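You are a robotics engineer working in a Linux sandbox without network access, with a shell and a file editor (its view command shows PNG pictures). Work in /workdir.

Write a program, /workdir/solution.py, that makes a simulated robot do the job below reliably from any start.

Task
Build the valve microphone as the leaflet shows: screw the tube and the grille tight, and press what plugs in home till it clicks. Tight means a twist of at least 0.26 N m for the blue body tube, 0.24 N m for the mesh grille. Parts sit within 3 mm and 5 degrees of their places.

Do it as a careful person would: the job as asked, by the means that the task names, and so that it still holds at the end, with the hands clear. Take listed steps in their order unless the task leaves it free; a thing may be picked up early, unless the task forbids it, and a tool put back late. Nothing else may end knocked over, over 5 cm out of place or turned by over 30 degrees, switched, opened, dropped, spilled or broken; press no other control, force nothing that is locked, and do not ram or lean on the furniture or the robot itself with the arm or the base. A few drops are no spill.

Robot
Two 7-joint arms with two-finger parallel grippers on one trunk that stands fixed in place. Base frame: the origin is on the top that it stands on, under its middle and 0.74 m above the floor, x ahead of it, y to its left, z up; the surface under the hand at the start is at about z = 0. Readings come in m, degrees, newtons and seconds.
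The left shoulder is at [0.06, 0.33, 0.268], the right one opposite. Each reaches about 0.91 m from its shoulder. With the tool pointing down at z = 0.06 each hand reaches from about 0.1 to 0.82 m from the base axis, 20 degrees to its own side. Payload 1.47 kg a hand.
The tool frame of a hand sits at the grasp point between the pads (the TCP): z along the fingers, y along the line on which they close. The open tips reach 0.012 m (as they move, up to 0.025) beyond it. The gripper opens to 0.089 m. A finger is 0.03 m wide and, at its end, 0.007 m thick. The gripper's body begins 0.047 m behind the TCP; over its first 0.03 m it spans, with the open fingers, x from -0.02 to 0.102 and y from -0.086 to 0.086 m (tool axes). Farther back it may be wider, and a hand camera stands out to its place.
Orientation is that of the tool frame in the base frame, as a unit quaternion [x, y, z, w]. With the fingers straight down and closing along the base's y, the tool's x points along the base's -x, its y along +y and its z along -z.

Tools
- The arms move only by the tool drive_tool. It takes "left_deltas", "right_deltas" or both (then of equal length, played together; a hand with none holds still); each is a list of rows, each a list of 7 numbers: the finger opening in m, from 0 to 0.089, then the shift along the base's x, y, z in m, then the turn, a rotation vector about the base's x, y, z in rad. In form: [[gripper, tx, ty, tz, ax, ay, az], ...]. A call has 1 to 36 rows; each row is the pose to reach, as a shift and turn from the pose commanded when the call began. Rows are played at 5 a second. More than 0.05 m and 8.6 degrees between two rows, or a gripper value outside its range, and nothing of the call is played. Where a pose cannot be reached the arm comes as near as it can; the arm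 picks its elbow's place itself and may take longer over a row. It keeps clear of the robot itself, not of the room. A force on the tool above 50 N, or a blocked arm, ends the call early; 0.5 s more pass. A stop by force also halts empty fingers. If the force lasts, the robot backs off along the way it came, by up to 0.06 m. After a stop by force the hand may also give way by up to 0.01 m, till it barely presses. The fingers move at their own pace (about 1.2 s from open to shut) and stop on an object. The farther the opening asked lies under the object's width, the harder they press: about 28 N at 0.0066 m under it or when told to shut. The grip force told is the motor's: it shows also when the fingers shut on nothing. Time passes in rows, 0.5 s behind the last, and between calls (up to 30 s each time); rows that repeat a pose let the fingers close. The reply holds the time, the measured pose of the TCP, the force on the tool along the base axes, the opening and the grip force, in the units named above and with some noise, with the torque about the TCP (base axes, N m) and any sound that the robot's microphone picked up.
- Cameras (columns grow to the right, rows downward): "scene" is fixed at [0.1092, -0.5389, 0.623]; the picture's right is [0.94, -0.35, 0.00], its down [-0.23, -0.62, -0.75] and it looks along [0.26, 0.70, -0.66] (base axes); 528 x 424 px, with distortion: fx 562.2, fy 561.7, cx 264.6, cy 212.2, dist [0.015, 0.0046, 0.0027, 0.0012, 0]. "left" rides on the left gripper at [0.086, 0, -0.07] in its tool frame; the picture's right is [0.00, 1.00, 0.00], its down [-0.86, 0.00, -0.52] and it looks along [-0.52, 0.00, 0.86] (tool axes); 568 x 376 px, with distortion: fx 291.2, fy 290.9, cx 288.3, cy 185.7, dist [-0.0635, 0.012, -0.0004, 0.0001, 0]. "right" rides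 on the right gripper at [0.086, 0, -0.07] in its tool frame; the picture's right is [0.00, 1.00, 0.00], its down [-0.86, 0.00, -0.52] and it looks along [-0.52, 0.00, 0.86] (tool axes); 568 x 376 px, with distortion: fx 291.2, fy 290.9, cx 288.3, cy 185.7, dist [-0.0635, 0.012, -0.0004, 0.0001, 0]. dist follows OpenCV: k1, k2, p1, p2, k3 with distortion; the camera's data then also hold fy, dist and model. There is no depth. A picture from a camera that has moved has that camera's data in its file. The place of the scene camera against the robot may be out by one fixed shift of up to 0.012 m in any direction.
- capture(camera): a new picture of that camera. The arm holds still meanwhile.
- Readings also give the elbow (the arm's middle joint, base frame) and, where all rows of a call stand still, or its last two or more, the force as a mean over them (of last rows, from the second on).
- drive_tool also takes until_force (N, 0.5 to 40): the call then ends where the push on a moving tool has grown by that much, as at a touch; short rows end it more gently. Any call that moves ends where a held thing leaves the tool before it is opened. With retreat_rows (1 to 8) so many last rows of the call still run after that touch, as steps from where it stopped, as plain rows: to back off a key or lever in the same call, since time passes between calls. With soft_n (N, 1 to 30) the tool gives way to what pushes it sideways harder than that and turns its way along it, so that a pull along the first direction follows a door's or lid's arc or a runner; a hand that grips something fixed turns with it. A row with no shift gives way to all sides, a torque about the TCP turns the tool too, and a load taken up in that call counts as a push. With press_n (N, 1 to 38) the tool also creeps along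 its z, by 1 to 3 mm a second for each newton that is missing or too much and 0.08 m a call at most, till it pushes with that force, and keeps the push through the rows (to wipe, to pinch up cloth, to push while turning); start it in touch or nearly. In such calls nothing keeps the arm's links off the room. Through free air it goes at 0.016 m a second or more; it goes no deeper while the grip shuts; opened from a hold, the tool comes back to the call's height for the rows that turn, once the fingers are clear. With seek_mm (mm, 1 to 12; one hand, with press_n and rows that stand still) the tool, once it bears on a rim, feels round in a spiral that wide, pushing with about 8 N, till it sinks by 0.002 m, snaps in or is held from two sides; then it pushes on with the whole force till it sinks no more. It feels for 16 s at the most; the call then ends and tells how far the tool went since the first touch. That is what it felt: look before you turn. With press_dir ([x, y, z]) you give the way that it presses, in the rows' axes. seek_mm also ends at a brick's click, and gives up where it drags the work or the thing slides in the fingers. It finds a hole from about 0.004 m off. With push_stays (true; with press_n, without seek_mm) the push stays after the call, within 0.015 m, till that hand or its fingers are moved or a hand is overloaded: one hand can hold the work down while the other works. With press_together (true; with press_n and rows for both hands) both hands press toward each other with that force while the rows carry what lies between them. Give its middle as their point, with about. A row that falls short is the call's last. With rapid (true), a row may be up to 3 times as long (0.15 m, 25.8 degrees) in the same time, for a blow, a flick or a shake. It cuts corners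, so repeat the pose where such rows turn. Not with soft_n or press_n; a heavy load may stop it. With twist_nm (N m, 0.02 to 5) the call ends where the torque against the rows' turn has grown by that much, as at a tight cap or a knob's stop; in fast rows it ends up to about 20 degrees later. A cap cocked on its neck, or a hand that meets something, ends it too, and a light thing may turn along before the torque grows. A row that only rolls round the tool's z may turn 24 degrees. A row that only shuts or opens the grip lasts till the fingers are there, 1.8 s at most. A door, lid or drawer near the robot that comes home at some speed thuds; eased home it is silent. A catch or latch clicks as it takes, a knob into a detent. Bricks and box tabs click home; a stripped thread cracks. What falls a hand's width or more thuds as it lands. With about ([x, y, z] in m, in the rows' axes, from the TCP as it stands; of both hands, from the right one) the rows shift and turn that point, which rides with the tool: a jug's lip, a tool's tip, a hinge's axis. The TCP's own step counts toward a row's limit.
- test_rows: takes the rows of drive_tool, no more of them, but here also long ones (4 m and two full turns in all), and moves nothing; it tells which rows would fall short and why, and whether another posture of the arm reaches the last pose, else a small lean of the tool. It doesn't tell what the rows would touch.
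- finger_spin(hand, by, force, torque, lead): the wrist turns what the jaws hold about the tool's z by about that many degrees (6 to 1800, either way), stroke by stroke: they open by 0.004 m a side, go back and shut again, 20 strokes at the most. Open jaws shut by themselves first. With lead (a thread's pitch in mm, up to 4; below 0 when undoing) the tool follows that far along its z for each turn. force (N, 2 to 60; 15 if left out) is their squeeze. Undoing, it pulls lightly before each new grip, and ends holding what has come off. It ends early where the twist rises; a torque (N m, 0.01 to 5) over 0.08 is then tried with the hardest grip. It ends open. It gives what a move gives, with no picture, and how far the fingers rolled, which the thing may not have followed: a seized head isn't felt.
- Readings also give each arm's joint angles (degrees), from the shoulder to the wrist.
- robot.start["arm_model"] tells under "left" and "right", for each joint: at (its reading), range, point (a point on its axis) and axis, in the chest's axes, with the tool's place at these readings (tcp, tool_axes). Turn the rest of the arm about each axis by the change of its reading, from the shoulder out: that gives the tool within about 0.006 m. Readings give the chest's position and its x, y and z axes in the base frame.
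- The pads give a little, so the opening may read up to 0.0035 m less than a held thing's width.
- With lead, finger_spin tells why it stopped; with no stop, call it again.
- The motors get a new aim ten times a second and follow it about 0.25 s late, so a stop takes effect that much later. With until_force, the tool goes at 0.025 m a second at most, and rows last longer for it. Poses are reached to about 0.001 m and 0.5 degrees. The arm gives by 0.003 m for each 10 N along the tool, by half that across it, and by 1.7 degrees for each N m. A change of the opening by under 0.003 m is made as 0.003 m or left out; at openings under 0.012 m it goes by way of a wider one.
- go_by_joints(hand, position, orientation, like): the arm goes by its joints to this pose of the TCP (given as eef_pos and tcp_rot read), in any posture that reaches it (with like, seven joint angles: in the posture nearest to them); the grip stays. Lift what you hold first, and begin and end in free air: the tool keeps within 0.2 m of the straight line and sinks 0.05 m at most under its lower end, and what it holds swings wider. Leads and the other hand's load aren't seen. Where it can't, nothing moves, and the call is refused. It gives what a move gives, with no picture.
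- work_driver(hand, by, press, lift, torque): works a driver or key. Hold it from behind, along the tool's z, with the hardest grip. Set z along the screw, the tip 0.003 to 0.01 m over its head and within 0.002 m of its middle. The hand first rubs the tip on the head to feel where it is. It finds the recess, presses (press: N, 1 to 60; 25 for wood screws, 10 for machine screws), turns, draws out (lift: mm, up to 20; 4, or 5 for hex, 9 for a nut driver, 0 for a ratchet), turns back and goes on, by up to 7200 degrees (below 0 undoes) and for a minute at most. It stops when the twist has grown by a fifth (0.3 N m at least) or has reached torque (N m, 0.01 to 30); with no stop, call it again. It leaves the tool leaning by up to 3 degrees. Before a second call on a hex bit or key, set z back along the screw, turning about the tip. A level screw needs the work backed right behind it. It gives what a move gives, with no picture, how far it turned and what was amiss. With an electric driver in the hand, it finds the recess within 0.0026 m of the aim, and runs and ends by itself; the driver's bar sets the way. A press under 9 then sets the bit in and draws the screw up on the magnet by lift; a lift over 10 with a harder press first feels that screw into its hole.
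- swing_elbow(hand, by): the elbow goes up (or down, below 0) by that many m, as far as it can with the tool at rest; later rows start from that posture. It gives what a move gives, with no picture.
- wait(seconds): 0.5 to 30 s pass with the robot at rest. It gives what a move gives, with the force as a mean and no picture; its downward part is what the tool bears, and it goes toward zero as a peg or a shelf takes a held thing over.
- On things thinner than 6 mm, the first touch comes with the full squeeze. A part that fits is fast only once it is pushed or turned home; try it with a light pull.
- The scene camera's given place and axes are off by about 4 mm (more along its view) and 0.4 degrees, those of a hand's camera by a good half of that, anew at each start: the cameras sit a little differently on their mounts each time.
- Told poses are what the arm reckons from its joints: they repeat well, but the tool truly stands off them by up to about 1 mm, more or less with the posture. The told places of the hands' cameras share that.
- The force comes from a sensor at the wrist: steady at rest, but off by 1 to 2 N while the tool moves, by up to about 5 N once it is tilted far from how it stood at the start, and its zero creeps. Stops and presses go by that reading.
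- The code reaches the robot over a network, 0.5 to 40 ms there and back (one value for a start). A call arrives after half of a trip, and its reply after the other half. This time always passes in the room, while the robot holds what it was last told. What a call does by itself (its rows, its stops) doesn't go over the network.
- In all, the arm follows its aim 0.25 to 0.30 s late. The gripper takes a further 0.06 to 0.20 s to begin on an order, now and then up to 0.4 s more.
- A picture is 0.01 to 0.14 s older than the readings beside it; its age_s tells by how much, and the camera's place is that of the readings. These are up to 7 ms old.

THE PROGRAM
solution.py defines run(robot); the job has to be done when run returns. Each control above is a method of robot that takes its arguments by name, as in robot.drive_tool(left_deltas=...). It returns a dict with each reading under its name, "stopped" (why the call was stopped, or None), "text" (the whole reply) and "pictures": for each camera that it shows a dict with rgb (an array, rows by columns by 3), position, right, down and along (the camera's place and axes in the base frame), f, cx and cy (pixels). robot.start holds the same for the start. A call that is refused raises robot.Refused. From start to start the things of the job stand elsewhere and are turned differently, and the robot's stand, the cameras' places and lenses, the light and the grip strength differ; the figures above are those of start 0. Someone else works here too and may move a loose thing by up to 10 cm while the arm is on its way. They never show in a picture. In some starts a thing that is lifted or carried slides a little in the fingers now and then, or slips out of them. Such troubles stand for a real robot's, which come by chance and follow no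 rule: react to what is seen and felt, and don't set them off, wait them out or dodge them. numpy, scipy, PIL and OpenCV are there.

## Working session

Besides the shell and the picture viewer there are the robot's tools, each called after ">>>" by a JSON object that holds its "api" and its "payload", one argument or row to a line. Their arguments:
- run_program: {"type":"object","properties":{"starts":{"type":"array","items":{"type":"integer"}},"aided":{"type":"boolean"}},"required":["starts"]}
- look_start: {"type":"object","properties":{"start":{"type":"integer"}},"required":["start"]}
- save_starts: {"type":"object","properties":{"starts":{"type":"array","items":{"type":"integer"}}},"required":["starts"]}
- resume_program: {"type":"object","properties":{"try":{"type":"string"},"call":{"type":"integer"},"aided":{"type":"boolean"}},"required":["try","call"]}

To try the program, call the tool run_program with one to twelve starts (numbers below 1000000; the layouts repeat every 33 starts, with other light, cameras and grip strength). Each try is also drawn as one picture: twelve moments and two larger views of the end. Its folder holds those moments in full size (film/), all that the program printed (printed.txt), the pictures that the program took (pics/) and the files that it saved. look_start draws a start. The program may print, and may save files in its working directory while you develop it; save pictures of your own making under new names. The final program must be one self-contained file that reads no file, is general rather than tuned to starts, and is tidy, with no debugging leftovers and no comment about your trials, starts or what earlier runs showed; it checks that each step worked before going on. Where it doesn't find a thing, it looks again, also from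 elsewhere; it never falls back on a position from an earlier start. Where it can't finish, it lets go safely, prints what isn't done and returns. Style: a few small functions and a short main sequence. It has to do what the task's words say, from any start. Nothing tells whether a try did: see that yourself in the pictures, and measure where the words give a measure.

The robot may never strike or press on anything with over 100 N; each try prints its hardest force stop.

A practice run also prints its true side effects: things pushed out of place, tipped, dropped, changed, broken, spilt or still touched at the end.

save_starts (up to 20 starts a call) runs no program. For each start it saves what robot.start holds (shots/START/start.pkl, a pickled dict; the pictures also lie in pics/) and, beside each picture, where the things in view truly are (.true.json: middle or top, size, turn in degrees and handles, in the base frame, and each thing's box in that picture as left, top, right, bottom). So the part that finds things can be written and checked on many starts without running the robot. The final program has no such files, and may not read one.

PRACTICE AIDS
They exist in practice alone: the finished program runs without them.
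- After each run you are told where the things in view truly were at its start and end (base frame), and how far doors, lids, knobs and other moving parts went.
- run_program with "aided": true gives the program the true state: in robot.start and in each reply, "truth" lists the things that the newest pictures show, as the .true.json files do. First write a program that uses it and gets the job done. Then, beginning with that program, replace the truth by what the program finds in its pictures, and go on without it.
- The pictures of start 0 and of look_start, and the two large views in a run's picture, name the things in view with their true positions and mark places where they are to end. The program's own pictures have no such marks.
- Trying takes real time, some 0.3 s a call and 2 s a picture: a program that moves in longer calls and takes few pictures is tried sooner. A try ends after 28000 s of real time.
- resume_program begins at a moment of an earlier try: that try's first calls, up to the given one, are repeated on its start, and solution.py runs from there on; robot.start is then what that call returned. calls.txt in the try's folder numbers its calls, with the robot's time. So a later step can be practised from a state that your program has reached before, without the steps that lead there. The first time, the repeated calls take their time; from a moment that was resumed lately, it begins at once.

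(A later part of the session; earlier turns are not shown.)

```bash
cd /workdir && cat src/15_paints.py | cut -c1-200; cat src/30_vision.py src/40_finding.py
```

```text
# ---------------------------------------------------------------- colours

WOOD = [0.26, 0.39, 4.8]
# Each paint is a mixture of tones: share, mean colour and its spread, all in hundredths.
PAINTS = {
    "wood": [[53, 27, 38, 477, 2, 3, 25], [41, 23, 32, 500, 2, 3, 19], [6, 32, 45, 430, 3, 3, 32]],
    "beige": [[91, 18, 35, 502, 2, 2, 19], [9, 21, 38, 457, 2, 2, 24]],
    "purple": [[97, 19, -20, 468, 2, 2, 20], [3, 22, -17, 424, 3, 3, 33]],
    "slate": [[88, 6, 5, 428, 4, 5, 36], [12, 18, 22, 397, 6, 8, 51]],
    "steel": [[64, 13, 14, 428, 6, 8, 46], [26, 6, 9, 503, 5, 6, 38], [9, 24, 28, 399, 6, 8, 52]],
    "red": [[69, 84, 29, 415, 22, 9, 47], [31, 47, 13, 476, 22, 6, 31]],
    "black": [[56, 10, 7, 412, 5, 8, 47], [44, 19, 5, 357, 6, 18, 43]],
    "white": [[66, 6, 11, 523, 4, 6, 29], [34, 15, 25, 444, 6, 8, 34]],
    "brass": [[49, 10, 27, 497, 5, 10, 36], [42, 23, 52, 457, 7, 18, 45], [9, 38, 72, 419, 7, 31, 31]],
    "copper": [[41, 56, 64, 449, 6, 7, 29], [40, 66, 80, 422, 5, 9, 24], [19, 41, 50, 465, 6, 7, 43]],
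    "gold": [[51, 36, 87, 434, 8, 23, 36], [49, 23, 62, 490, 7, 15, 27]],
    "glass": [[63, 18, 26, 454, 4, 6, 33], [37, 10, 13, 462, 5, 6, 28]],
    "core": [[100, 11, 16, 449, 6, 9, 32]],
    "green": [[45, -86, 60, 426, 16, 6, 26], [28, -43, 43, 449, 14, 10, 29], [27, -7, 39, 487, 12, 24, 38]],
    "rubber": [[83, 58, 52, 464, 9, 8, 29], [17, 79, 82, 403, 8, 13, 38]],
    "blue": [[56, -45, -19, 441, 10, 5, 26], [31, -10, -8, 428, 11, 10, 40], [13, 13, 18, 407, 7, 10, 41]],
    "ivory": [[62, 9, 14, 511, 5, 8, 31], [38, 18, 5, 432, 5, 12, 36]],
    "foil": [[43, 28, 96, 461, 5, 13, 35], [42, 7, 55, 527, 7, 20, 19], [16, 29, 30, 422, 10, 18, 40]],
    "mesh": [[71, 13, 12, 436, 5, 7, 32], [29, 22, 29, 414, 4, 7, 33]],
}


# ---------------------------------------------------------------- seeing

SWELL = 0.3  # pixels by which all of a thing's edges may seem to lie farther out or in


def colours(rgb):
    """Redness, yellowness and lightness of each pixel, all as logarithms."""
    return np.log(rgb + np.float32(8)) @ np.float32([[1, 0, 1 / 3], [-1, 1, 1 / 3], [0, -1, 1 / 3]])


def colour_cast(picture):
    """The camera's cast in this light, as a factor for each channel, judged by the table's wood."""
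    seen = colours(picture["rgb"]).reshape(-1, 3)
    wood = seen[(np.abs(seen - WOOD) < [0.14, 0.18, 0.7]).all(1)]
    red, yellow, _ = np.median(np.r_[wood, [WOOD] * 500], axis=0) - WOOD
    return np.exp([red, 0, -yellow])


class View:
    """A hand camera's picture, with the place that it was taken from."""

    def __init__(self, picture, pose, fingers, cast):
        self.pose, self.fingers = pose, fingers
        self.focal = np.array([picture["f"], picture["fy"]])
        self.centre = np.array([picture["cx"], picture["cy"]])
        self.dist = picture["dist"]
        self.rgb = cv2.GaussianBlur(picture["rgb"].astype(np.float32), (0, 0), 0.6) / np.float32(cast)
        self.size = np.array(self.rgb.shape[1::-1])
        self.colours = colours(self.rgb)
        self.grounds = {paint: self._density(paint) for paint in ("wood", "beige", "purple")}
        self.strange = 0.01 + 0.1 * self._density("steel")
        self.blind = self.covered(fingers)
        self.maps = {}

    def pixels(self, points):
        """Pixels of points given in the camera's axes."""
        depth = np.maximum(points[..., 2], 0.001)
        x, y = np.clip(points[..., 0] / depth, -1.5, 1.5), np.clip(points[..., 1] / depth, -1.5, 1.5)
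        r2 = x * x + y * y
        k1, k2, p1, p2, _ = self.dist
        scale = 1 + r2 * (k1 + k2 * r2) + 2 * (p2 * x + p1 * y)
        (fx, fy), (cx, cy) = self.focal.tolist(), self.centre.tolist()
        return np.stack([cx + fx * (x * scale + p2 * r2), cy + fy * (y * scale + p1 * r2)], axis=-1)

    def project(self, points):
        return self.pixels(apply(inv(self.pose).astype(points.dtype), points))

    def indices(self, points):
        """The rows and columns at which these points show; those outside fall on the border."""
        return tuple(np.moveaxis(np.clip(self.project(points) + 0.5, 0, self.size - 1).astype(int), -1, 0)[::-1])

    def shows(self, pixels, margin=2):
        return ((pixels > margin) & (pixels < self.size - 1 - margin)).all(-1)

    def covered(self, shapes):
        """The pixels that these shapes cover, and the picture's border."""
        mask = np.ones(self.size[::-1], np.uint8)
        mask[1:-1, 1:-1] = 0
        for shape in shapes:
            points = apply(inv(self.pose), skin(shape, shape.half.max() / 5))
            if (points[:, 2] > 0.02).sum() > 2:
                hull = cv2.convexHull(np.int32(np.rint(self.pixels(points[points[:, 2] > 0.02]))))
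                cv2.polylines(cv2.fillConvexPoly(mask, hull, 1), [hull], True, 1, 4)
        return mask > 0

    def without(self, shapes):
        """The same view, blind where these shapes stand."""
        view = copy(self)
        view.blind = self.blind | self.covered(shapes)
        return view

    def _density(self, paint):
        total = 0
        for share, *tone in np.float32(PAINTS[paint]) / 100:
            mean, sd = np.reshape(tone, (2, 3))
            total = total + share / sd.prod() / 16 * np.exp(-0.5 * np.square((self.colours - mean) / sd) @ np.ones(3, np.float32))
        return total

    def likeness(self, paint):
        """For each pixel, from 0 to 1, how much more it looks like this paint than like the table or a board."""
        if paint not in self.maps:
            density = self._density(paint)
            self.maps[paint] = density / (density + self.strange + sum(d for p, d in self.grounds.items() if p != paint))
        return self.maps[paint]


def sample(image, pixels):
    flat = pixels.reshape(-1, pixels.shape[-2], 2).astype(np.float32)
    values = cv2.remap(image, flat, None, cv2.INTER_LINEAR, borderMode=cv2.BORDER_REPLICATE)
    return values.reshape(pixels.shape[:-1] + image.shape[2:])


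class Sight:
    """The edges that some shapes should show in one view, and the picture's contrast across them."""

    def __init__(self, view, shapes, to_camera, screen, reach):
        eye = inv(to_camera)[:3, 3]
        spacings = [4 * norm(s.pose[:3, 3] - eye) / view.focal[0] * max(1, s.half.max() / 0.03) for s in shapes]
        lines = [outline(s, eye, spacing) for s, spacing in zip(shapes, spacings)]
        owner = np.repeat(np.arange(len(shapes)), [line.shape[1] for line in lines])
        points, way, inward = np.concatenate(lines, axis=1)
        at, ahead, inside = (view.pixels(apply(to_camera, points + 1e-4 * d)) for d in (0, way, inward))
        keep = view.shows(at, 3)
        opaque = [s for s in shapes + placed(screen, inv(to_camera) @ inv(view.pose)) if s.paint != "glass"]
        keep[keep] = ~Solid(opaque).hides(points[keep], eye)
        along = unit(ahead - at)[keep]
        normal = along @ [[0, 1], [-1, 0]]
        self.view, self.points, self.at, self.owner = view, points[keep], at[keep], owner[keep]
        self.normal = normal * np.where((normal * (inside - at)[keep]).sum(1) > 0, -1, 1)[:, None]
        self.offsets = np.arange(-reach, reach + 0.1, 0.5)
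        self.contrast = np.zeros((0, len(self.offsets)))
        if keep.any():
            self.contrast = self._contrast([s.paint for s in shapes], along)

    def _contrast(self, paints, along):
        offsets = np.arange(self.offsets[0] - 4, self.offsets[-1] + 4.1, 0.5)
        line = self.at[:, None] + offsets[:, None] * self.normal[:, None]
        strip = line + np.array([-1.2, 0, 1.2])[:, None, None, None] * along[:, None]
        rgb = sample(self.view.rgb, strip).mean(0)[:, 6:-6]
        change, level = rgb[:, 4:] - rgb[:, :-4], (rgb[:, 4:] + rgb[:, :-4]) / 2 + 10
        shading = unit(level) * (change * unit(level)).sum(2, keepdims=True)
        contrast = norm(2.5 * (change - shading) + shading, axis=2) / (cv2.blur(norm(level, axis=2), (9, 1)) + 30)
        for k in np.unique(self.owner):
            like = cv2.blur(sample(self.view.likeness(paints[k]), strip[:, self.owner == k]).mean(0), (5, 1))
            within, beyond = 0.3 + 0.7 * like[:, 4:-12], 1 - 0.7 * like[:, 14:-2]
            contrast[self.owner == k] *= within * beyond / beyond.max(1, keepdims=True)
        return contrast

    def slide(self, to_camera):
        """How many pixels each edge point has moved outward if the shapes stand at this pose."""
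        return ((self.view.pixels(apply(to_camera, self.points)) - self.at) * self.normal).sum(1)


def align(targets, doubt, reaches=(8, 3, 2), ties=None):
    """Fits unknowns of the given standard deviations so that edges lie where the pictures show them.

    Each target is (view, shapes, a function from the unknowns to the shapes' pose in the camera, other shapes
    in the way); ties(unknowns) should come near zero too. Returns the unknowns and each target's share of edges found."""
    doubt = np.asarray(doubt, float)
    x, identity = np.zeros(len(doubt)), np.eye(len(doubt))
    for reach in reaches:
        sights = [Sight(view, shapes, pose(x * doubt), screen, reach + 1) for view, shapes, pose, screen in targets]
        contrast = np.concatenate([s.contrast for s in sights])
        if len(contrast) < 6:
            return x * doubt, np.zeros(len(targets))
        owner = np.repeat(np.eye(len(targets)), [len(s.at) for s in sights], axis=0)
        J = np.concatenate([np.array([s.slide(t[2]((x + 0.01 * e) * doubt)) for e in identity]).T / 0.01
                            for s, t in zip(sights, targets)])
        step = np.r_[best_overlap(J, contrast, x, reach) if reach > 3 else 0 * x, np.zeros(len(targets))]
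        J = np.c_[J, SWELL * owner]
        slack, K = np.zeros(1), np.zeros((1, len(step)))
        if ties and reach <= 3:
            slack = ties(x * doubt)
            K = np.array([(ties((x + 0.05 * e) * doubt) - slack) / 0.05 for e in identity] + [0 * slack] * len(targets)).T
        for blur in (1.5, 1.0, 0.7, 0.7):
            offset, strength = nearest_edges(contrast, sights[0].offsets, J @ step, blur)
            weight, hold = strength / (1 + ((offset - J @ step) / blur) ** 2) ** 2, 1 / (1 + ((slack + K @ step) / 4) ** 2)
            step = np.linalg.solve(J.T * weight @ J + K.T * hold @ K + np.eye(len(step)),
                                   J.T @ (weight * offset) - K.T @ (hold * slack) - np.r_[x, np.zeros(len(targets))])
        x = x + step[:len(x)]
    return x * doubt, (strength * np.exp(-(offset - J @ step) ** 2 / 1.5)) @ owner / (owner.sum(0) + 6 / len(targets))


def best_overlap(J, contrast, x, reach):
    """A random search for the step that lays the most edge points on contrast."""
    random = np.random.default_rng(0)
    rows = random.permutation(len(J))[:400]
    table = cv2.GaussianBlur(contrast[rows] / (contrast[rows] + 0.15), (7, 1), 1.5)
    table[:, [0, -1]] = np.median(table, axis=1, keepdims=True)
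    J, middle = J[rows], table.shape[1] // 2
    gains, ways = np.linalg.eigh(J.T @ J / len(J))
    scale = ways * np.minimum(1.2, 0.4 * reach / np.sqrt(np.abs(gains) + 1e-9))
    steps = np.zeros((1, len(x)))
    for width, keep in ((1, 40), (0.4, 20), (0.2, 8), (0.1, 1)):
        parents = steps[random.integers(len(steps), size=1000)]
        steps = np.r_[steps, parents + width * random.normal(size=parents.shape) @ scale.T]
        columns = np.clip(np.rint(2 * steps @ J.T).astype(int) + middle, 0, 2 * middle)
        merit = table[np.arange(len(J)), columns].mean(1) - 0.002 * ((x + steps) ** 2).sum(1)
        steps = steps[np.argsort(-merit)[:keep]]
    return steps[0]


def nearest_edges(contrast, offsets, expected, blur):
    """For each edge point the offset of the best peak of contrast near the expected one, and its strength."""
    left, middle, right = contrast[:, :-2], contrast[:, 1:-1], contrast[:, 2:]
    peaks = offsets[1:-1] + 0.25 * np.clip((left - right) / np.minimum(left - 2 * middle + right, -1e-9), -1, 1)
    strength = np.where((middle >= left) & (middle > right), middle ** 2 / (middle ** 2 + 0.1 ** 2), 0)
    best = (strength * np.exp(-0.5 * ((peaks - expected[:, None]) / (1.5 * blur)) ** 2)).argmax(1)
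    rows = np.arange(len(best))
    return peaks[rows, best], strength[rows, best]


def fit(shapes, T, views, doubt, others=(), reaches=(8, 3, 2), ties=None):
    """The pose near T at which the shapes match the views, and the share of their edges found.

    The doubt holds three shifts in mm and three turns in degrees along the shapes' own axes."""
    pivot = shift(*middle_of(shapes))

    def moved(x):
        return T @ nudge(pivot, x) @ inv(pivot)

    targets = [(v, shapes, lambda x, back=inv(v.pose): back @ moved(x), v.fingers + list(others)) for v in views]
    x, found = align(targets, spans(doubt), reaches, ties and (lambda x: ties(moved(x))))
    return moved(x), found @ found / (found.sum() + 1e-9)


def refit(shapes, T, views, doubt, others=()):
    """Like fit, for a thing that may also have moved by several times the doubt."""
    near = fit(shapes, T, views, doubt, others)
    far = fit(shapes, T, views, np.multiply(doubt, np.where(np.array(doubt) > 1, 4, 1)), others, (26, 12, 6, 3, 2))
    return far if far[1] > near[1] + 0.06 else near


def spans(*doubts):
    return np.concatenate([np.r_[np.array(d[:3]) * MM, np.radians(d[3:])] for d in doubts]) + 1e-7


def middle_of(shapes):
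    return np.average([s.pose[:3, 3] for s in shapes], axis=0, weights=[s.half.prod() for s in shapes])




# ---------------------------------------------------------------- finding things

RANDOM = np.random.default_rng(0)
SURE = 0.33  # the least merit of a thing that counts as seen
TABLE = np.array([[0.10, -0.66], [0.56, 0.72]])
BOARDS = ("beige board", "purple board")
FLAT = BOARDS + ("base",)


@cache
def surface(name, glass=True):
    """Points on a thing's outside, and for each the number of the shape that it lies on."""
    shapes = [s for s in SHAPES[name] if glass or s.paint != "glass"]
    patches = [skin(s, max(0.0015, s.half.max() / 12)) for s in shapes]
    points, owner = np.concatenate(patches), np.repeat(np.arange(len(shapes)), [len(p) for p in patches])
    outside = Solid(shapes).distance(points) > -0.00005
    return points[outside], owner[outside]


@cache
def resting(name, way):
    """The pose of a thing that stands (way 0), lies (1) or stands on its head (2) with its middle over the origin."""
    T = turn("y", 90 * way)
    points = apply(T, surface(name)[0])
    return shift(*-(points.min(0) + points.max(0))[:2] / 2, -points[:, 2].min()) @ T


@cache
def probes(name, way):
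    """Pairs of a point that shows on a resting thing and a point in the air beside it, and the shapes that they belong to."""
    T, (points, owner) = resting(name, way), surface(name, glass=False)
    points, shapes = apply(T, points), placed(SHAPES[name][:owner.max() + 1], T)
    seen = ~Solid(shapes).hides(points, RANDOM.normal([0, 0, 0.4], 0.12, points.shape))
    area = np.array([max(0.0015, s.half.max() / 12) ** 2 for s in shapes]) * np.bincount(owner, seen)
    weight = seen * np.sqrt(area)[owner] / np.bincount(owner, seen).clip(1)[owner]
    on = RANDOM.choice(len(points), 90, p=weight / weight.sum())
    on[:8] = RANDOM.choice(np.flatnonzero(seen & (owner == area.argmax())), 8)
    painted = np.flatnonzero(np.array([s.paint != "wood" for s in shapes])[owner])
    around = RANDOM.uniform(points.min(0) - 0.01, points.max(0) + 0.01, (20000, 3))
    gap, nearest = KDTree(points[painted, :2]).query(around[:, :2])
    around[:, 2] = np.minimum(points[painted[nearest], 2], points[seen, 2].mean())
    beside = np.flatnonzero((np.abs(gap - 0.0065) < 0.003) & (Solid(shapes).distance(around) > 0.001))[:90]
    return apply(inv(T), np.stack([points[on], around[beside]], axis=1)), np.c_[owner[on], owner[painted[nearest[beside]]]]


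def colour_match(name, way, poses, views, count=None):
    """For each pose, from -1 to 1: how much more the thing's paints show on it than beside it."""
    points, owner = (x[:count] for x in probes(name, way))
    points = apply(poses.astype(np.float32), np.float32(points).reshape(-1, 3))
    total, seen, least = np.zeros((3,) + points.shape[:2], np.float32)
    for view in views:
        row, column = view.indices(points)
        like = np.array([view.likeness(s.paint) for s in SHAPES[name]])[owner.ravel(), row, column]
        shown = ~view.blind[row, column]
        total, seen, least = total + like * shown, seen + shown, np.maximum(least, (1 - like) * shown)
    on, beside = (total - 0.5 * seen) / np.maximum(seen, 1), least - 0.5 * (seen > 0)
    return on[:, ::2].mean(1) + beside[:, 1::2].mean(1) * (count is None or count > 2)


def guesses(name, way, views, area):
    """The few poses in this area at which a resting thing best suits the colours, found by a narrowing random search."""
    loose = name not in FLAT
    size = np.ptp(surface(name)[0], axis=0).max()
    spread = np.array([0.002 + size / 20, 0.002 + size / 20, 0.003 * loose, 0.3, 0.12 * loose, 0.12 * loose])

    def poses(x):
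        T = np.tile(EYE, (len(x), 1, 1))
        T[:, :3, :3], T[:, :3, 3] = Rotation.from_euler("ZYX", x[:, 3:]).as_matrix(), x[:, :3]
        return T @ resting(name, way)

    def best(x, keep, count=None):
        merit = colour_match(name, way, poses(x), views, count) - ((x[:, 2] - 0.005 * loose) / 0.045) ** 2 - 0.3 * (x[:, 4:] ** 2).sum(1)
        return x[np.argsort(-merit)[:keep]]

    def thinned(x, apart, keep):
        close = norm(x[:, None, :2] - x[:, :2], axis=2) < apart
        return x[np.tril(close, -1).sum(1) < keep]

    count = int(np.ptp(area, axis=0).prod() * (3e5 if loose else 3e4)) + 2000
    x = RANDOM.uniform(np.r_[area[0], 0, 0, 0, 0], np.r_[area[1], 0.009 * loose, 2 * np.pi, 0, 0], (count, 6))
    x = best(best(best(x, count // 6, 2), count // 60 + 200, 10), 300)
    for width in (1.2, 1, 1, 0.7, 0.5, 0.4, 0.25):
        x = thinned(x, 0.03, 8)[:40]
        young = np.repeat(x, 16, axis=0)
        young += width * spread * RANDOM.normal(size=young.shape)
        young[::4, 3] += RANDOM.integers(1, 4, len(young) // 4) * np.pi / 2 * (width > 0.4)
        x = best(np.r_[x, young], 300)
    return poses(thinned(x, 0.03, 1)[:3])


def board_guess(name, views):
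    """The pose, roughly square to the robot, at which a board's top covers most of its colour."""
    top, cell = next(s for s in SHAPES[name] if s.paint != "wood"), 0.004
    cells = np.moveaxis(np.mgrid[0:0.7:cell, -0.8:0.8:cell, 0.009:1], 0, -1)[:, :, 0]
    total, seen = np.zeros((2,) + cells.shape[:2])
    for view in views:
        at = view.indices(cells)
        total, seen = total + (view.likeness(top.paint)[at] - 0.3) * ~view.blind[at], seen + ~view.blind[at]
    window = np.moveaxis(np.mgrid[-45:46, -45:46, 0:1], 0, -1)[:, :, 0] * cell
    yaws = range(-40, 41, 2)
    covers = np.array([cv2.filter2D(total / seen.clip(1), -1, 1.0 * (np.abs(apply(turn("z", -yaw), window)) < top.half).all(2)) for yaw in yaws])
    k, i, j = np.unravel_index(covers.argmax(), covers.shape)
    return shift(*cells[i, j, :2]) @ turn("z", yaws[k])


def ways(name):
    return (0,) if name in FLAT or "ring" in name else (0, 1, 2) if name in ("tube", "grille") else (0, 1)


def way_of(T):
    return int(np.round(np.arccos(np.clip(T[2, 2], -1, 1)) / (np.pi / 2)))


def shapes_of(poses, but=()):
    return [s for name, T in poses.items() if name not in but for s in placed(SHAPES[name], T)]


def holder(name, known):
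    """The pose of a part that stands in its holder, if it has one on a known board."""
    board, x, y = HOLDERS.get(name, (None, 0, 0))
    return known[board] @ shift(x * MM, y * MM, 0.009) if board in known else None


def settle(name, T, views, known):
    """Fits a thing that rests near T, among the known ones, to the views. Gives its pose and a merit from 0 to 1."""
    views = [v for v in views if v.shows(v.project(apply(T, middle_of(SHAPES[name])[None])), -20)[0]]
    others, stand = shapes_of(known, [name]), holder(name, known)
    if not views:
        return T, 0.0
    if name in FLAT:
        T, found = fit(SHAPES[name], T, views, (4, 4, 0.3, 0, 0, 6), tall(others))
    elif stand is not None and way_of(T) == 0 and norm((T - stand)[:3, 3]) < 0.007:
        board = placed(SHAPES[HOLDERS[name][0]], inv(stand) @ known[HOLDERS[name][0]])
        stand, _ = fit(SHAPES[name] + board, stand, views, (1.5, 1.5, 0.5, 0, 0, 0.5), tall(others), (5, 3))
        T, found = fit(SHAPES[name], stand, views, (0.5, 0.5, 0.3, 0.7, 0.7, 3), tall(others), (3, 2))
        return T, 2 * colour_match(name, 0, T[None], views)[0] * np.sqrt(found)
    else:
        T, found = fit(SHAPES[name], T, views, (3, 3, 3, 6, 6, 6), tall(others), ties=support(name, T, others))
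    return T, np.sqrt(max(colour_match(name, way_of(T), T[None], views)[0], 0) * found) - 0.15 * (stand is not None and way_of(T) == 0)


def support(name, T, others):
    """A function of a thing's pose that is zero where the thing touches something on every side of its middle."""
    points = surface(name)[0]
    offsets = (points - middle_of(SHAPES[name])) @ T[:3, :3].T
    level = frame([0, 0, 0], UP, T[:3, 2] + 0.1 * T[:3, 0])[:3, :2]
    sides = np.r_[level.T, -level.T] @ offsets.T > -0.002
    solid = Solid(list(others) + [bar("wood", 4000, 4000, -50, 0)])

    def gaps(pose):
        return np.where(sides, solid.distance(apply(pose, points)), 1).min(1) / 0.0006

    return gaps


def tall(shapes):
    return [s for s in shapes if s.pose[2, 3] + s.half.max() * (s.half[2] > 0.006) > 0.025]


def search(name, views, known, area=TABLE, hints=(), suspicion=lambda T: 0):
    """The pose and merit of a thing that rests in its holder, in this area, where it was or at one of the hints."""
    if name in BOARDS:
        return settle(name, board_guess(name, views), views, known)
    views = [view.without(tall(shapes_of(known, [name]))) for view in views]
    results = [settle(name, T, views, known) for T in [holder(name, known)] if T is not None]
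    if not results or results[0][1] < SURE:
        options = [(colour_match(name, way, T[None], views)[0] - suspicion(T), T) for way in ways(name) for T in guesses(name, way, views, area)]
        options.sort(key=lambda option: -option[0])
        poses = [T for match, T in options[:4] if match > options[0][0] - 0.25] + [known.get(name), *hints]
        results += [settle(name, T, views, known) for T in poses if T is not None]
    return max(results, key=lambda result: result[1] - suspicion(result[0]))


def turn_base(T, views, built):
    """The pose of the base, which stands near T and bears these shapes, from all the ways that it may be turned."""
    views = [v for v in views if v.shows(v.project(T[None, :3, 3] + 0.05 * UP), 20)[0]]
    if not views:
        return T
    plain = [s for s in built if s.round and norm(s.pose[:2, 3]) < 0.005]
    marks = [s for s in built if not s.round or norm(s.pose[:2, 3]) >= 0.005]
    T, _ = fit(plain, T, views, (4, 4, 0.3, 0, 0, 0))

    def merit(pose):
        contrast = np.concatenate([Sight(v, marks, inv(v.pose) @ pose, v.fingers + placed(plain, T), 2).contrast.max(1) for v in views])
        return (contrast ** 2 / (contrast ** 2 + 0.04)).sum() / (len(contrast) + 5)

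    return fit(built, max((T @ turn("z", yaw) for yaw in range(0, 360, 4)), key=merit), views, (2, 2, 0.3, 0, 0, 3), reaches=(4, 2))[0]
```

```bash
cd /workdir && cat src/50_robot.py src/55_grips.py
```

```text
# ---------------------------------------------------------------- the robot

OPEN, SHUT = 0.089, 0.0
NEVER, RISKY = 100, 14  # costs of a pose: out of reach, and likely to touch something
STIFFNESS = np.array([1500, 1500, 1000, 1000, 1000, 800, 800])  # of the joints, in N m for each radian
PAD_GIVE = 0.00008  # m for each newton


class Trouble(Exception):
    """A step did not work."""


class Arm:
    """The kinematics of one arm, for many postures at once. Angles are in radians."""

    def __init__(self, model, chest):
        self.at, self.limits = np.radians(model["at"]), np.radians(model["range"]).T
        self.limits[0, 1] = np.radians(-55)  # the upper arm isn't to lean far back into unseen room
        self.limits[1, 3], self.limits[0, 5] = np.radians([174, -62])  # nor the hand to fold close to the arm
        self.refused = np.zeros((0, 7))
        self.axes, self.points = unit(np.array(model["axis"])), np.array(model["point"]) + chest
        self.sense = np.sign(self.axes[0, 2])  # the left arm counts its rolling joints the other way
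        self.tool = frame(np.array(model["tcp"]) + chest, model["tool_axes"][2], model["tool_axes"][0])

    def chain(self, joints):
        """The tool's pose, and a point on each joint's axis with that axis."""
        steps = np.tile(EYE, (len(joints), 7, 1, 1))
        turns = Rotation.from_rotvec(((joints - self.at)[..., None] * self.axes).reshape(-1, 3))
        steps[..., :3, :3] = turns.as_matrix().reshape(-1, 7, 3, 3)
        steps[..., :3, 3] = self.points - (steps[..., :3, :3] @ self.points[..., None])[..., 0]
        for k in range(1, 7):
            steps[:, k] = steps[:, k - 1] @ steps[:, k]
        axes = (steps[..., :3, :3] @ self.axes[..., None])[..., 0]
        return steps[:, 6] @ self.tool, apply(steps, self.points[:, None])[:, :, 0], axes

    def balls(self, joints):
        """The middles of balls of 48 mm radius that make up the arm from the elbow to the gripper."""
        tool, points, axes = self.chain(joints)
        offsets = np.array([(0, -0.01), (0, 0.05), (0.06, 0.055), (0.12, 0.035), (0.18, 0), (0.25, 0), (0.32, 0)])
        forearm = points[:, 5, None] - offsets * [self.sense, 1] @ axes[:, 4:6]
        wrist = tool[:, None, :3, 3] - np.c_[[0.17, 0.215, 0.26]] * tool[:, None, :3, 2]
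        return np.concatenate([points[:, 2:4], forearm, wrist], axis=1)

    def give(self, joints, force):
        """The shift and turn by which the tool gives way to this force on it."""
        tool, points, axes = (x[0] for x in self.chain(joints[None]))
        J = np.c_[np.cross(axes, tool[:3, 3] - points), axes].T
        return J @ (force @ J[:3] / STIFFNESS) + np.r_[force, 0, 0, 0] * PAD_GIVE

    def limbs(self, joints):
        points = self.chain(joints[None])[1][0]
        return [rod("black", width, -60, norm(b - a) / MM + more, axes=frame(a, b - a, [0.5, 0.6, 0.7]))
                for a, b, width, more in zip(points[[1, 3, 4]], points[[3, 4, 6]], (190, 150, 130), (60, 60, 0))]

    def solve(self, targets, like=None):
        """Joint angles for each target, near `like` or else in the easiest posture, and a cost for the strain."""
        if like is not None:
            return self._descend(targets, np.broadcast_to(like, (len(targets), 7)), False)
        wrist = targets[:, :3, 3] - 0.15 * targets[:, :3, 2] - self.points[0]
        seeds = np.radians([[0, 10, 0, 120, 0, 50, 0], [-22, 5, 26, 150, 158, -25, 0], [22, 5, -26, 150, -158, -25, 0]])
        joints, targets = np.repeat(seeds, len(targets), axis=0), np.tile(targets, (len(seeds), 1, 1))
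        joints[:, 0] += np.tile(np.arctan2(wrist[:, 1], wrist[:, 0]) * self.sense, len(seeds))
        tool, _, axes = self.chain(joints)
        joints[:, 6] = (steps_to(tool, targets)[:, 3:] * axes[:, 6]).sum(1)
        joints, strain = self._descend(targets, joints, True)
        best = strain.reshape(len(seeds), -1).argmin(0) * len(wrist) + np.arange(len(wrist))
        return joints[best], strain[best]

    def shunned(self, joints):
        """From 0 to 1: how near each posture is to one that the robot refused."""
        return np.exp(-np.square((joints[..., None, :6] - self.refused[:, :6]) / 0.25).sum(-1)).max(-1, initial=0)

    def _descend(self, targets, joints, afresh):
        low, high = self.limits + np.radians([[3], [-3]])
        for k in range(40):
            tool, points, axes = self.chain(joints)
            miss = steps_to(tool, targets) * [1, 1, 1, 0.3, 0.3, 0.3]
            J = np.concatenate([np.cross(axes, tool[:, None, :3, 3] - points), 0.3 * axes], axis=2).transpose(0, 2, 1)
            bound = np.arange(7) < (6 if afresh and k < 12 else 7)
            crowding = (np.maximum(joints - high + 0.2, 0) - np.maximum(low + 0.2 - joints, 0)) * bound
            wish = -(crowding + joints * [0, 0, 0.2, 0, 0.03, 0, 0] * afresh) * (k < 32)
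            lack = miss[..., None] - J @ wish[..., None]
            shares = J.transpose(0, 2, 1) * np.exp(-100 * crowding ** 2)[..., None]
            step = wish + (shares @ np.linalg.solve(J @ shares + 2e-4 * np.eye(6), lack))[..., 0]
            joints = joints + step / np.maximum(1, np.abs(step).max(1, keepdims=True) / 0.4)
            joints = np.where(bound, np.clip(joints, low, high), (joints + np.pi) % (2 * np.pi) - np.pi)
        strain = 40 * (crowding ** 2).sum(1) + 0.3 * joints[:, 2] ** 2 + 0.25 * joints[:, 4] ** 2 + 15 * self.shunned(joints)
        return joints, np.where(norm(miss, axis=1) < 0.0007, strain, NEVER)


def steps_to(poses, targets):
    turns = Rotation.from_matrix(targets[:, :3, :3] @ poses[:, :3, :3].transpose(0, 2, 1))
    return np.c_[targets[:, :3, 3] - poses[:, :3, 3], turns.as_rotvec()]


class Hand:
    """One arm with its gripper and camera: what it last read, what it holds, and its plain moves."""

    def __init__(self, robot, side):
        self.robot, self.side, self.sign = robot, side, 1 if side == "left" else -1
        self.arm = Arm(robot.start["arm_model"][side], np.array(robot.start["chest position"]))
        self.cast, self.mount = colour_cast(robot.start["pictures"][side]), EYE
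        self.grip, self.load, self.held, self.width, self.loose, self.other = OPEN, None, EYE, 0.0, False, None
        self.rest, self.clicked, self.aim, self.mishaps = np.zeros(3), False, EYE, []
        self.read(robot.start)

    def read(self, reply):
        self.pose = shift(*reply[self.side + "_eef_pos"])
        self.pose[:3, :3] = Rotation.from_quat(reply[self.side + "_tcp_rot"]).as_matrix()
        self.joints = np.radians(reply[self.side + "_joint angles"])
        self.opening = reply[self.side + "_opening"]
        self.force = np.array(reply.get(self.side + "_mean force", reply[self.side + "_force"]))

    def is_at(self, pose, within):
        return norm(step_between(self.pose, pose) * [1, 1, 1, 0.1, 0.1, 0.1]) < within

    def call(self, control, **arguments):
        reply = getattr(self.robot, control)(**arguments)
        self.read(reply)
        self.other.read(reply)
        self.clicked |= "snap" in reply["text"]
        for hand in (self, self.other):
            if hand.load and (hand.opening < max(hand.width - 0.005, 0.001) or hand is self and "left the tool" in reply["text"]):
                name, hand.load = hand.load, None
                raise Trouble(f"the {name} slipped from the fingers")
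        return reply

    def play(self, steps, **options):
        rows = [[float(self.grip)] + [float(x) for x in step] for step in steps]
        return self.call("drive_tool", **{self.side + "_deltas": rows}, **options)

    def move(self, target, pace=0.025, rest=1, **options):
        """Goes straight to the target with so many metres a row. Tells whether nothing stopped it."""
        while True:
            step = step_between(self.pose, target)
            count = int(max(norm(step[:3]) / pace, norm(step[3:]) / 0.12)) + 1
            shares = np.minimum(np.arange(1, count + rest + 1) / count, 1)[:36]
            reply = self.play(shares[:, None] * step, **options)
            if reply["stopped"] or shares[-1] == 1 or norm(step_between(self.pose, target)) > norm(step) - 0.005:
                return not reply["stopped"]

    def glide(self, target, force=8):
        """Goes straight to the target, but no farther than a touch."""
        if not self.move(target, 0.01, until_force=force):
            raise Trouble(f"the {self.side} hand met something on its way")

    def move_exactly(self, target, pace=0.025):
        self.move(target, pace, rest=2)
        for _ in range(3):
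            miss = step_between(self.pose, target)
            if norm(miss[:3]) > 0.0003 or norm(miss[3:]) > 0.006:
                self.play([0.6 * miss] * 2)

    def tare(self):
        self.call("wait", seconds=1)
        self.rest, self.clicked = self.force, False

    def push(self):
        """How hard the tool bears down."""
        return (self.force - self.rest)[2]

    def bear(self, push):
        """Moves the arm's aim so that the tool, staying where it is, comes nearer to pushing straight down that hard."""
        step = self.arm.give(self.joints, self.force - self.rest - push * UP)
        self.play([step / 2, step, step, step])

    def slide(self, push, x, y):
        """Shifts the tool sideways while it bears down that hard."""
        step = self.arm.give(self.joints, (self.push() - push) * UP) + [x, y, 0, 0, 0, 0]
        self.play([step / 2, step, step, step])

    def ease(self, push=0.0):
        for _ in range(5):
            if norm(self.force - self.rest - push * UP) > 1.2:
                self.bear(push)

        if abs(opening - self.grip) > 0.0005:
            self.grip = np.clip(opening, SHUT, OPEN)
            self.play(np.zeros((3, 6)))

    def take(self, name, T, grasp):
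        """Feels its way to a grasp on the part that lies at T, and closes. After a touch it leaves room for the fingers to close."""
        if not self.move(T @ grasp.pose, 0.002, until_force=3.5):
            growth = finger_tip(grasp.width) - finger_tip(self.opening)
            self.move(self.pose @ shift(z=-0.0005 - max(growth, 0)), 0.002)
        held = inv(self.pose) @ T
        self.set_grip(grasp.width + 0.002 if grasp.opening < grasp.width else SHUT)
        if not -0.004 < self.opening - grasp.width < 0.003:
            raise Trouble(f"the fingers did not close on the {name} as they should")
        self.load, self.held, self.width, self.loose = name, held, self.opening, grasp.kind == "loose"

    def loosened(self, gap):
        """The opening that leaves this gap between each finger and the load."""
        return self.opening + 2 * gap * (-1 if self.load == "rubber ring" and not self.loose else 1)

    def release(self, gap):
        opening, self.load = self.loosened(gap), None
        self.set_grip(opening)

    def swing(self, joints):
        """Goes by the joints to this posture. Tells whether the robot took the order."""
        pose = self.arm.chain(joints[None])[0][0]
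        try:
            reply = self.call("go_by_joints", hand=self.side, position=pose[:3, 3].tolist(), like=np.degrees(joints).tolist(),
                              orientation=Rotation.from_matrix(pose[:3, :3]).as_quat().tolist())
        except self.robot.Refused:
            self.arm.refused = np.r_[self.arm.refused, joints[None]]
            return False
        if reply["stopped"]:
            raise Trouble(f"the {self.side} arm was stopped on its way")
        return True

    def look(self):
        self.call("wait", seconds=0.5)
        picture = self.robot.capture(camera=self.side)["pictures"][self.side]
        return View(picture, self.pose @ CAMERA @ self.mount, placed(fingers(self.opening), self.pose), self.cast)

    def calibrate(self, views):
        """Finds how the camera truly sits on the hand from the finger tips in these views, and corrects the views."""
        tips = [(v, v.fingers[:2], lambda x, v=v: inv(v.pose @ nudge(EYE, x)), v.fingers[2:]) for v in views]
        offset = nudge(EYE, align(tips, spans((2, 2, 4, 0, 0, 0.25)), (14, 6, 3, 2))[0])
        self.mount = self.mount @ offset
        for view in views:
            view.pose = view.pose @ offset
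            view.blind = view.covered(view.fingers)

    def outside(self):
        """Points on the gripper and its load, in the tool's frame."""
        points = cloud(round(self.opening / MM))[0]
        return np.r_[points, apply(self.held, surface(self.load)[0][::3])] if self.load else points

    def carried(self):
        return placed(SHAPES.get(self.load, []), self.pose @ self.held)

    def shapes(self):
        return placed(gripper(self.opening), self.pose) + self.carried()

    def body(self):
        return self.shapes() + self.arm.limbs(self.joints)


# ---------------------------------------------------------------- grips

DOWN = turn("y", 180)
ROUND = tuple(range(0, 360, 15))
THREADED = ("tube", "grille")
Grasp = namedtuple("Grasp", "pose width opening cost kind")

# How a part is held for fitting: width, rolls round its axis, and heights on it of the finger tips, best first.
TOP_GRIPS = {
    "transformer": [(13.9, ROUND, (17, 18.5, 20, 21.5))],
    "capacitor": [(10.5, ROUND, (30.5, 32, 34))],
    "valve": [(16, ROUND, (30, 33, 36))],
    "circuit board": [(11.6, (90, 270), (73, 76))],
    "rubber ring": [(22, ROUND, (0.5, 2))],
    "tube": [(51.8, ROUND, (52, 58, 64))],
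    "brass ring": [(56.4, ROUND, (0.5, 2, 3.5))],
    "capsule": [(32, (0, 180), (17, 20, 22))],
    "grille": [(53, ROUND, (22, 28, 34))],
    "post": [(13.9, (0, 180), (102, 110)), (7.8, (90, 270), (102, 110))],
    "pop screen": [(7, (90, 270), (82, 88))],
}
# How a lying part is taken across: width, rolls, heights on it up to which the fingers reach, and how far they pass its axis.
SIDE_GRIPS = {
    "transformer": [(13.9, ROUND, (15.5, 14, 17), (6, 4.5, 3))],
    "capacitor": [(10.5, ROUND, (27, 22, 17), (4.5, 3.5, 2.5))],
    "valve": [(16, ROUND, (27, 22, 32), (7, 5, 3.5))],
    "tube": [(51.8, ROUND, (46, 38, 54, 30), (14, 9, 5))],
    "grille": [(54, ROUND, (18, 24, 12), (14, 9, 5))],
}
# How a flat part is taken by the corners of slanted fingers, which serves both where it lies and for fitting it:
# width, rolls, the height on it at which it is best held, and the height that the fingers stay above as far aside as given last.
FLAT_GRIPS = {
    "circuit board": [(22, (0, 180), 84, 79, 2.5)],
    "capsule": [(32, (0, 180), 25, 4, 30)],
    "post": [(13.9, (0, 180), 110, 85, 30), (7.8, (90, 270), 110, 85, 30)],
    "pop screen": [(81, (0, 180), 64.5, 40, 30)],
}
# How a part that lies hemmed in is taken across some axis, only to carry it out into the open: width, the height on the part and
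# the slants of that axis, rolls, where on it the fingers begin, how far they lean, and how far they pass it.
LEANS, ENDWISE = (0, 15, 30, 45), (90, 270)
LOOSE_GRIPS = {
    "transformer": [(13.9, 0, (0,), ROUND, (12, 20), (0, 20), (6, 4.5)), (28.5, 14.2, ENDWISE, (0,), (-7, -15), LEANS, (6, 4))],
    "capacitor": [(10.5, 0, (0,), ROUND, (24, 34), (0, 20), (4, 3)), (42.6, 21.3, ENDWISE, (0,), (-6, -15), LEANS, (4, 2.5))],
    "valve": [(16, 0, (0,), ROUND, (28, 37), (0, 20), (7, 5)), (54, 27, ENDWISE, (0,), (-7, -15), LEANS, (6.5, 4))],
    "circuit board": [(4.8, 0, (0,), ROUND, (90,), (0,), (4, 2.8)), (30, 0, (0,), (0, 180), (15, 25, 35, 45), (0,), (2.2,))],
    "capsule": [(32, 25, (-38, -19, 19, 38, 142, 161, 199, 218), (0, 180), (-6, -15), LEANS, (5, 3)),
                (41, 20.5, ENDWISE, (0, 180), (-6, -15), LEANS, (5, 3))],
}
WALL_WIDTHS = {"rubber ring": 6, "brass ring": 10}  # a ring that is hemmed in is taken by its wall, which flat pads find so thick


def grasp(width, gap, cost, roll, pitch, height, across=0.0, depth=0.0):
    """A grasp in a part's frame: the point of its axis at this height lies so far across the pads and behind their tips."""
    at_pads = shift(across * MM, 0, finger_tip(width * MM) - depth * MM)
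    return Grasp(turn("z", roll) @ shift(z=height * MM) @ turn("y", pitch) @ DOWN @ inv(at_pads),
                 width * MM, (width + 2 * gap) * MM, cost, (width, pitch))


@cache
def top_grasps(name):
    """Grasps for fitting a part, the upright ones cheapest."""
    pitches, gaps = {0: 0, -14: 1.5, 14: 1.5, -28: 4, 28: 4}, (6, 3.5)
    if name in THREADED:
        pitches = {0: 0}
    elif name == "rubber ring":  # it would squash between the fingers, so they spread inside it
        pitches, gaps = {0: 0}, (-5,)
    return [grasp(width, gap, 0.4 * k + 0.3 * j + 0.1 * (gaps[0] - gap) + cost, roll, pitch, tip, -15 * np.sign(pitch) * ("ring" in name))
            for k, (width, rolls, tips) in enumerate(TOP_GRIPS[name])
            for (j, tip), roll, (pitch, cost), gap in product(enumerate(tips), rolls, pitches.items(), gaps)
            ] + [g for grip in FLAT_GRIPS.get(name, ()) for g in slanted_grasps(*grip)]


def slanted_grasps(width, rolls, middle, lowest, aside):
    options = []
    for pitch, side, roll, past, gap in product(range(30, 136, 15), (-1, 1), rolls, (5, 4, 3), (6, 3.5, 2.5)):
        cosine, sine = np.cos(np.radians(pitch)), np.sin(np.radians(pitch))
        cost = 2 + abs(pitch - 50) / 30 + 0.8 * (5 - past) + 0.1 * (6 - gap) ** 2
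        if pitch <= 90:
            corner, along = max(middle, lowest + sine * min((past + aside) / cosine, 30)), min(past / cosine, 15)
            options.append(grasp(width, gap, cost, roll, side * pitch, corner - along * sine, side * (15 - along), past - along * cosine))
        else:
            options.append(grasp(width, gap, cost, roll, side * pitch, middle + past * cosine / sine, -side * 15, past / sine))
    return options


@cache
def side_grasps(name):
    options = []
    for width, rolls, edges, depths in SIDE_GRIPS[name]:
        for (j, edge), (k, depth), roll, side, lean, gap in product(enumerate(edges), enumerate(depths), rolls, (-1, 1),
                                                                    (0, -12, 12, -24, 24), (6, 3.5)):
            slant = np.tan(np.radians(lean))
            edge -= max(slant * depth, -slant * (width / 2 + 6))
            cost = 0.25 * j + 2 * (1 - depth / depths[0]) + abs(lean) / 12 + 0.15 * (6 - gap)
            if (side, lean) != (1, -24):  # there the camera would be in the other hand's way
                options.append(grasp(width, gap, cost, roll, side * (90 + lean), edge, 15 * side, depth))
    return options


@cache
def loose_grasps(name):
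    options = []
    for roll, tip, gap in product(ROUND * (name in WALL_WIDTHS), (0.5, 2.5), (6, 3.5)):
        g = grasp(WALL_WIDTHS[name], gap + 5 - WALL_WIDTHS[name] / 2, 6 + tip / 2 - 0.15 * gap, 0, 0, tip)
        options.append(g._replace(pose=turn("z", roll) @ shift(y=0.0228) @ g.pose, kind="loose"))
    for k, (width, height, slants, rolls, edges, leans, depths) in enumerate(LOOSE_GRIPS.get(name, ())):
        for slant, roll, side, edge, lean, depth, gap in product(slants, rolls, (-1, 1), edges, leans, depths, (6, 3.5)):
            cost, along = 5 + k + lean / 20 + 0.6 * (depths[0] - depth) + 0.15 * (6 - gap), depth / np.cos(np.radians(lean))
            g = grasp(width, gap, cost, roll, side * (90 + lean), edge - along * np.sin(np.radians(lean)), -15 * side, along)
            if edge > -15 or not lean:
                options.append(g._replace(pose=shift(z=height * MM) @ turn("x", slant) @ g.pose, kind="loose"))
    return options


@cache
def foot_grasps(name):
    """Grasps for a part that stands on its head."""
    width = SIDE_GRIPS[name][0][0]
    return [grasp(width, 6, abs(pitch) / 25, roll, 180 + pitch, 17) for roll, pitch in product(ROUND, (0, -15, 15))]


@cache
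def cloud(opening):
    """Points on the gripper, opened by so many mm, and the room that each should have."""
    shapes = gripper(min(opening * MM, OPEN))
    fineness = [(0.004, 0.003)] * 2 + [(0.008, 0.003)] * 2 + [(0.014, 0.008)] * 2 + [(0.021, 0.012)] * 6
    patches = [skin(shape, spacing) for shape, (spacing, _) in zip(shapes, fineness)]
    return np.concatenate(patches), np.repeat([margin for _, margin in fineness], [len(p) for p in patches])


def crowding(room, margin):
    """A cost for each row of clearances: nothing where all have their margin, 10 at a touch."""
    return 10 * np.square(np.maximum(1 - room / margin, 0)).reshape(len(room), -1).max(1)


def cheapest(cost, further):
    """The index with the least cost + further(indices), and that sum. The second part is only worked out where it may matter."""
    best, least = None, NEVER
    order = np.argsort(cost)
    for chunk in np.array_split(order, len(order) // 80 + 1):
        if not len(chunk) or cost[chunk[0]] >= least:
            break
        total = cost[chunk] + further(chunk)
        if total.min() < least:
            best, least = chunk[total.argmin()], total.min()
    return best, least
```

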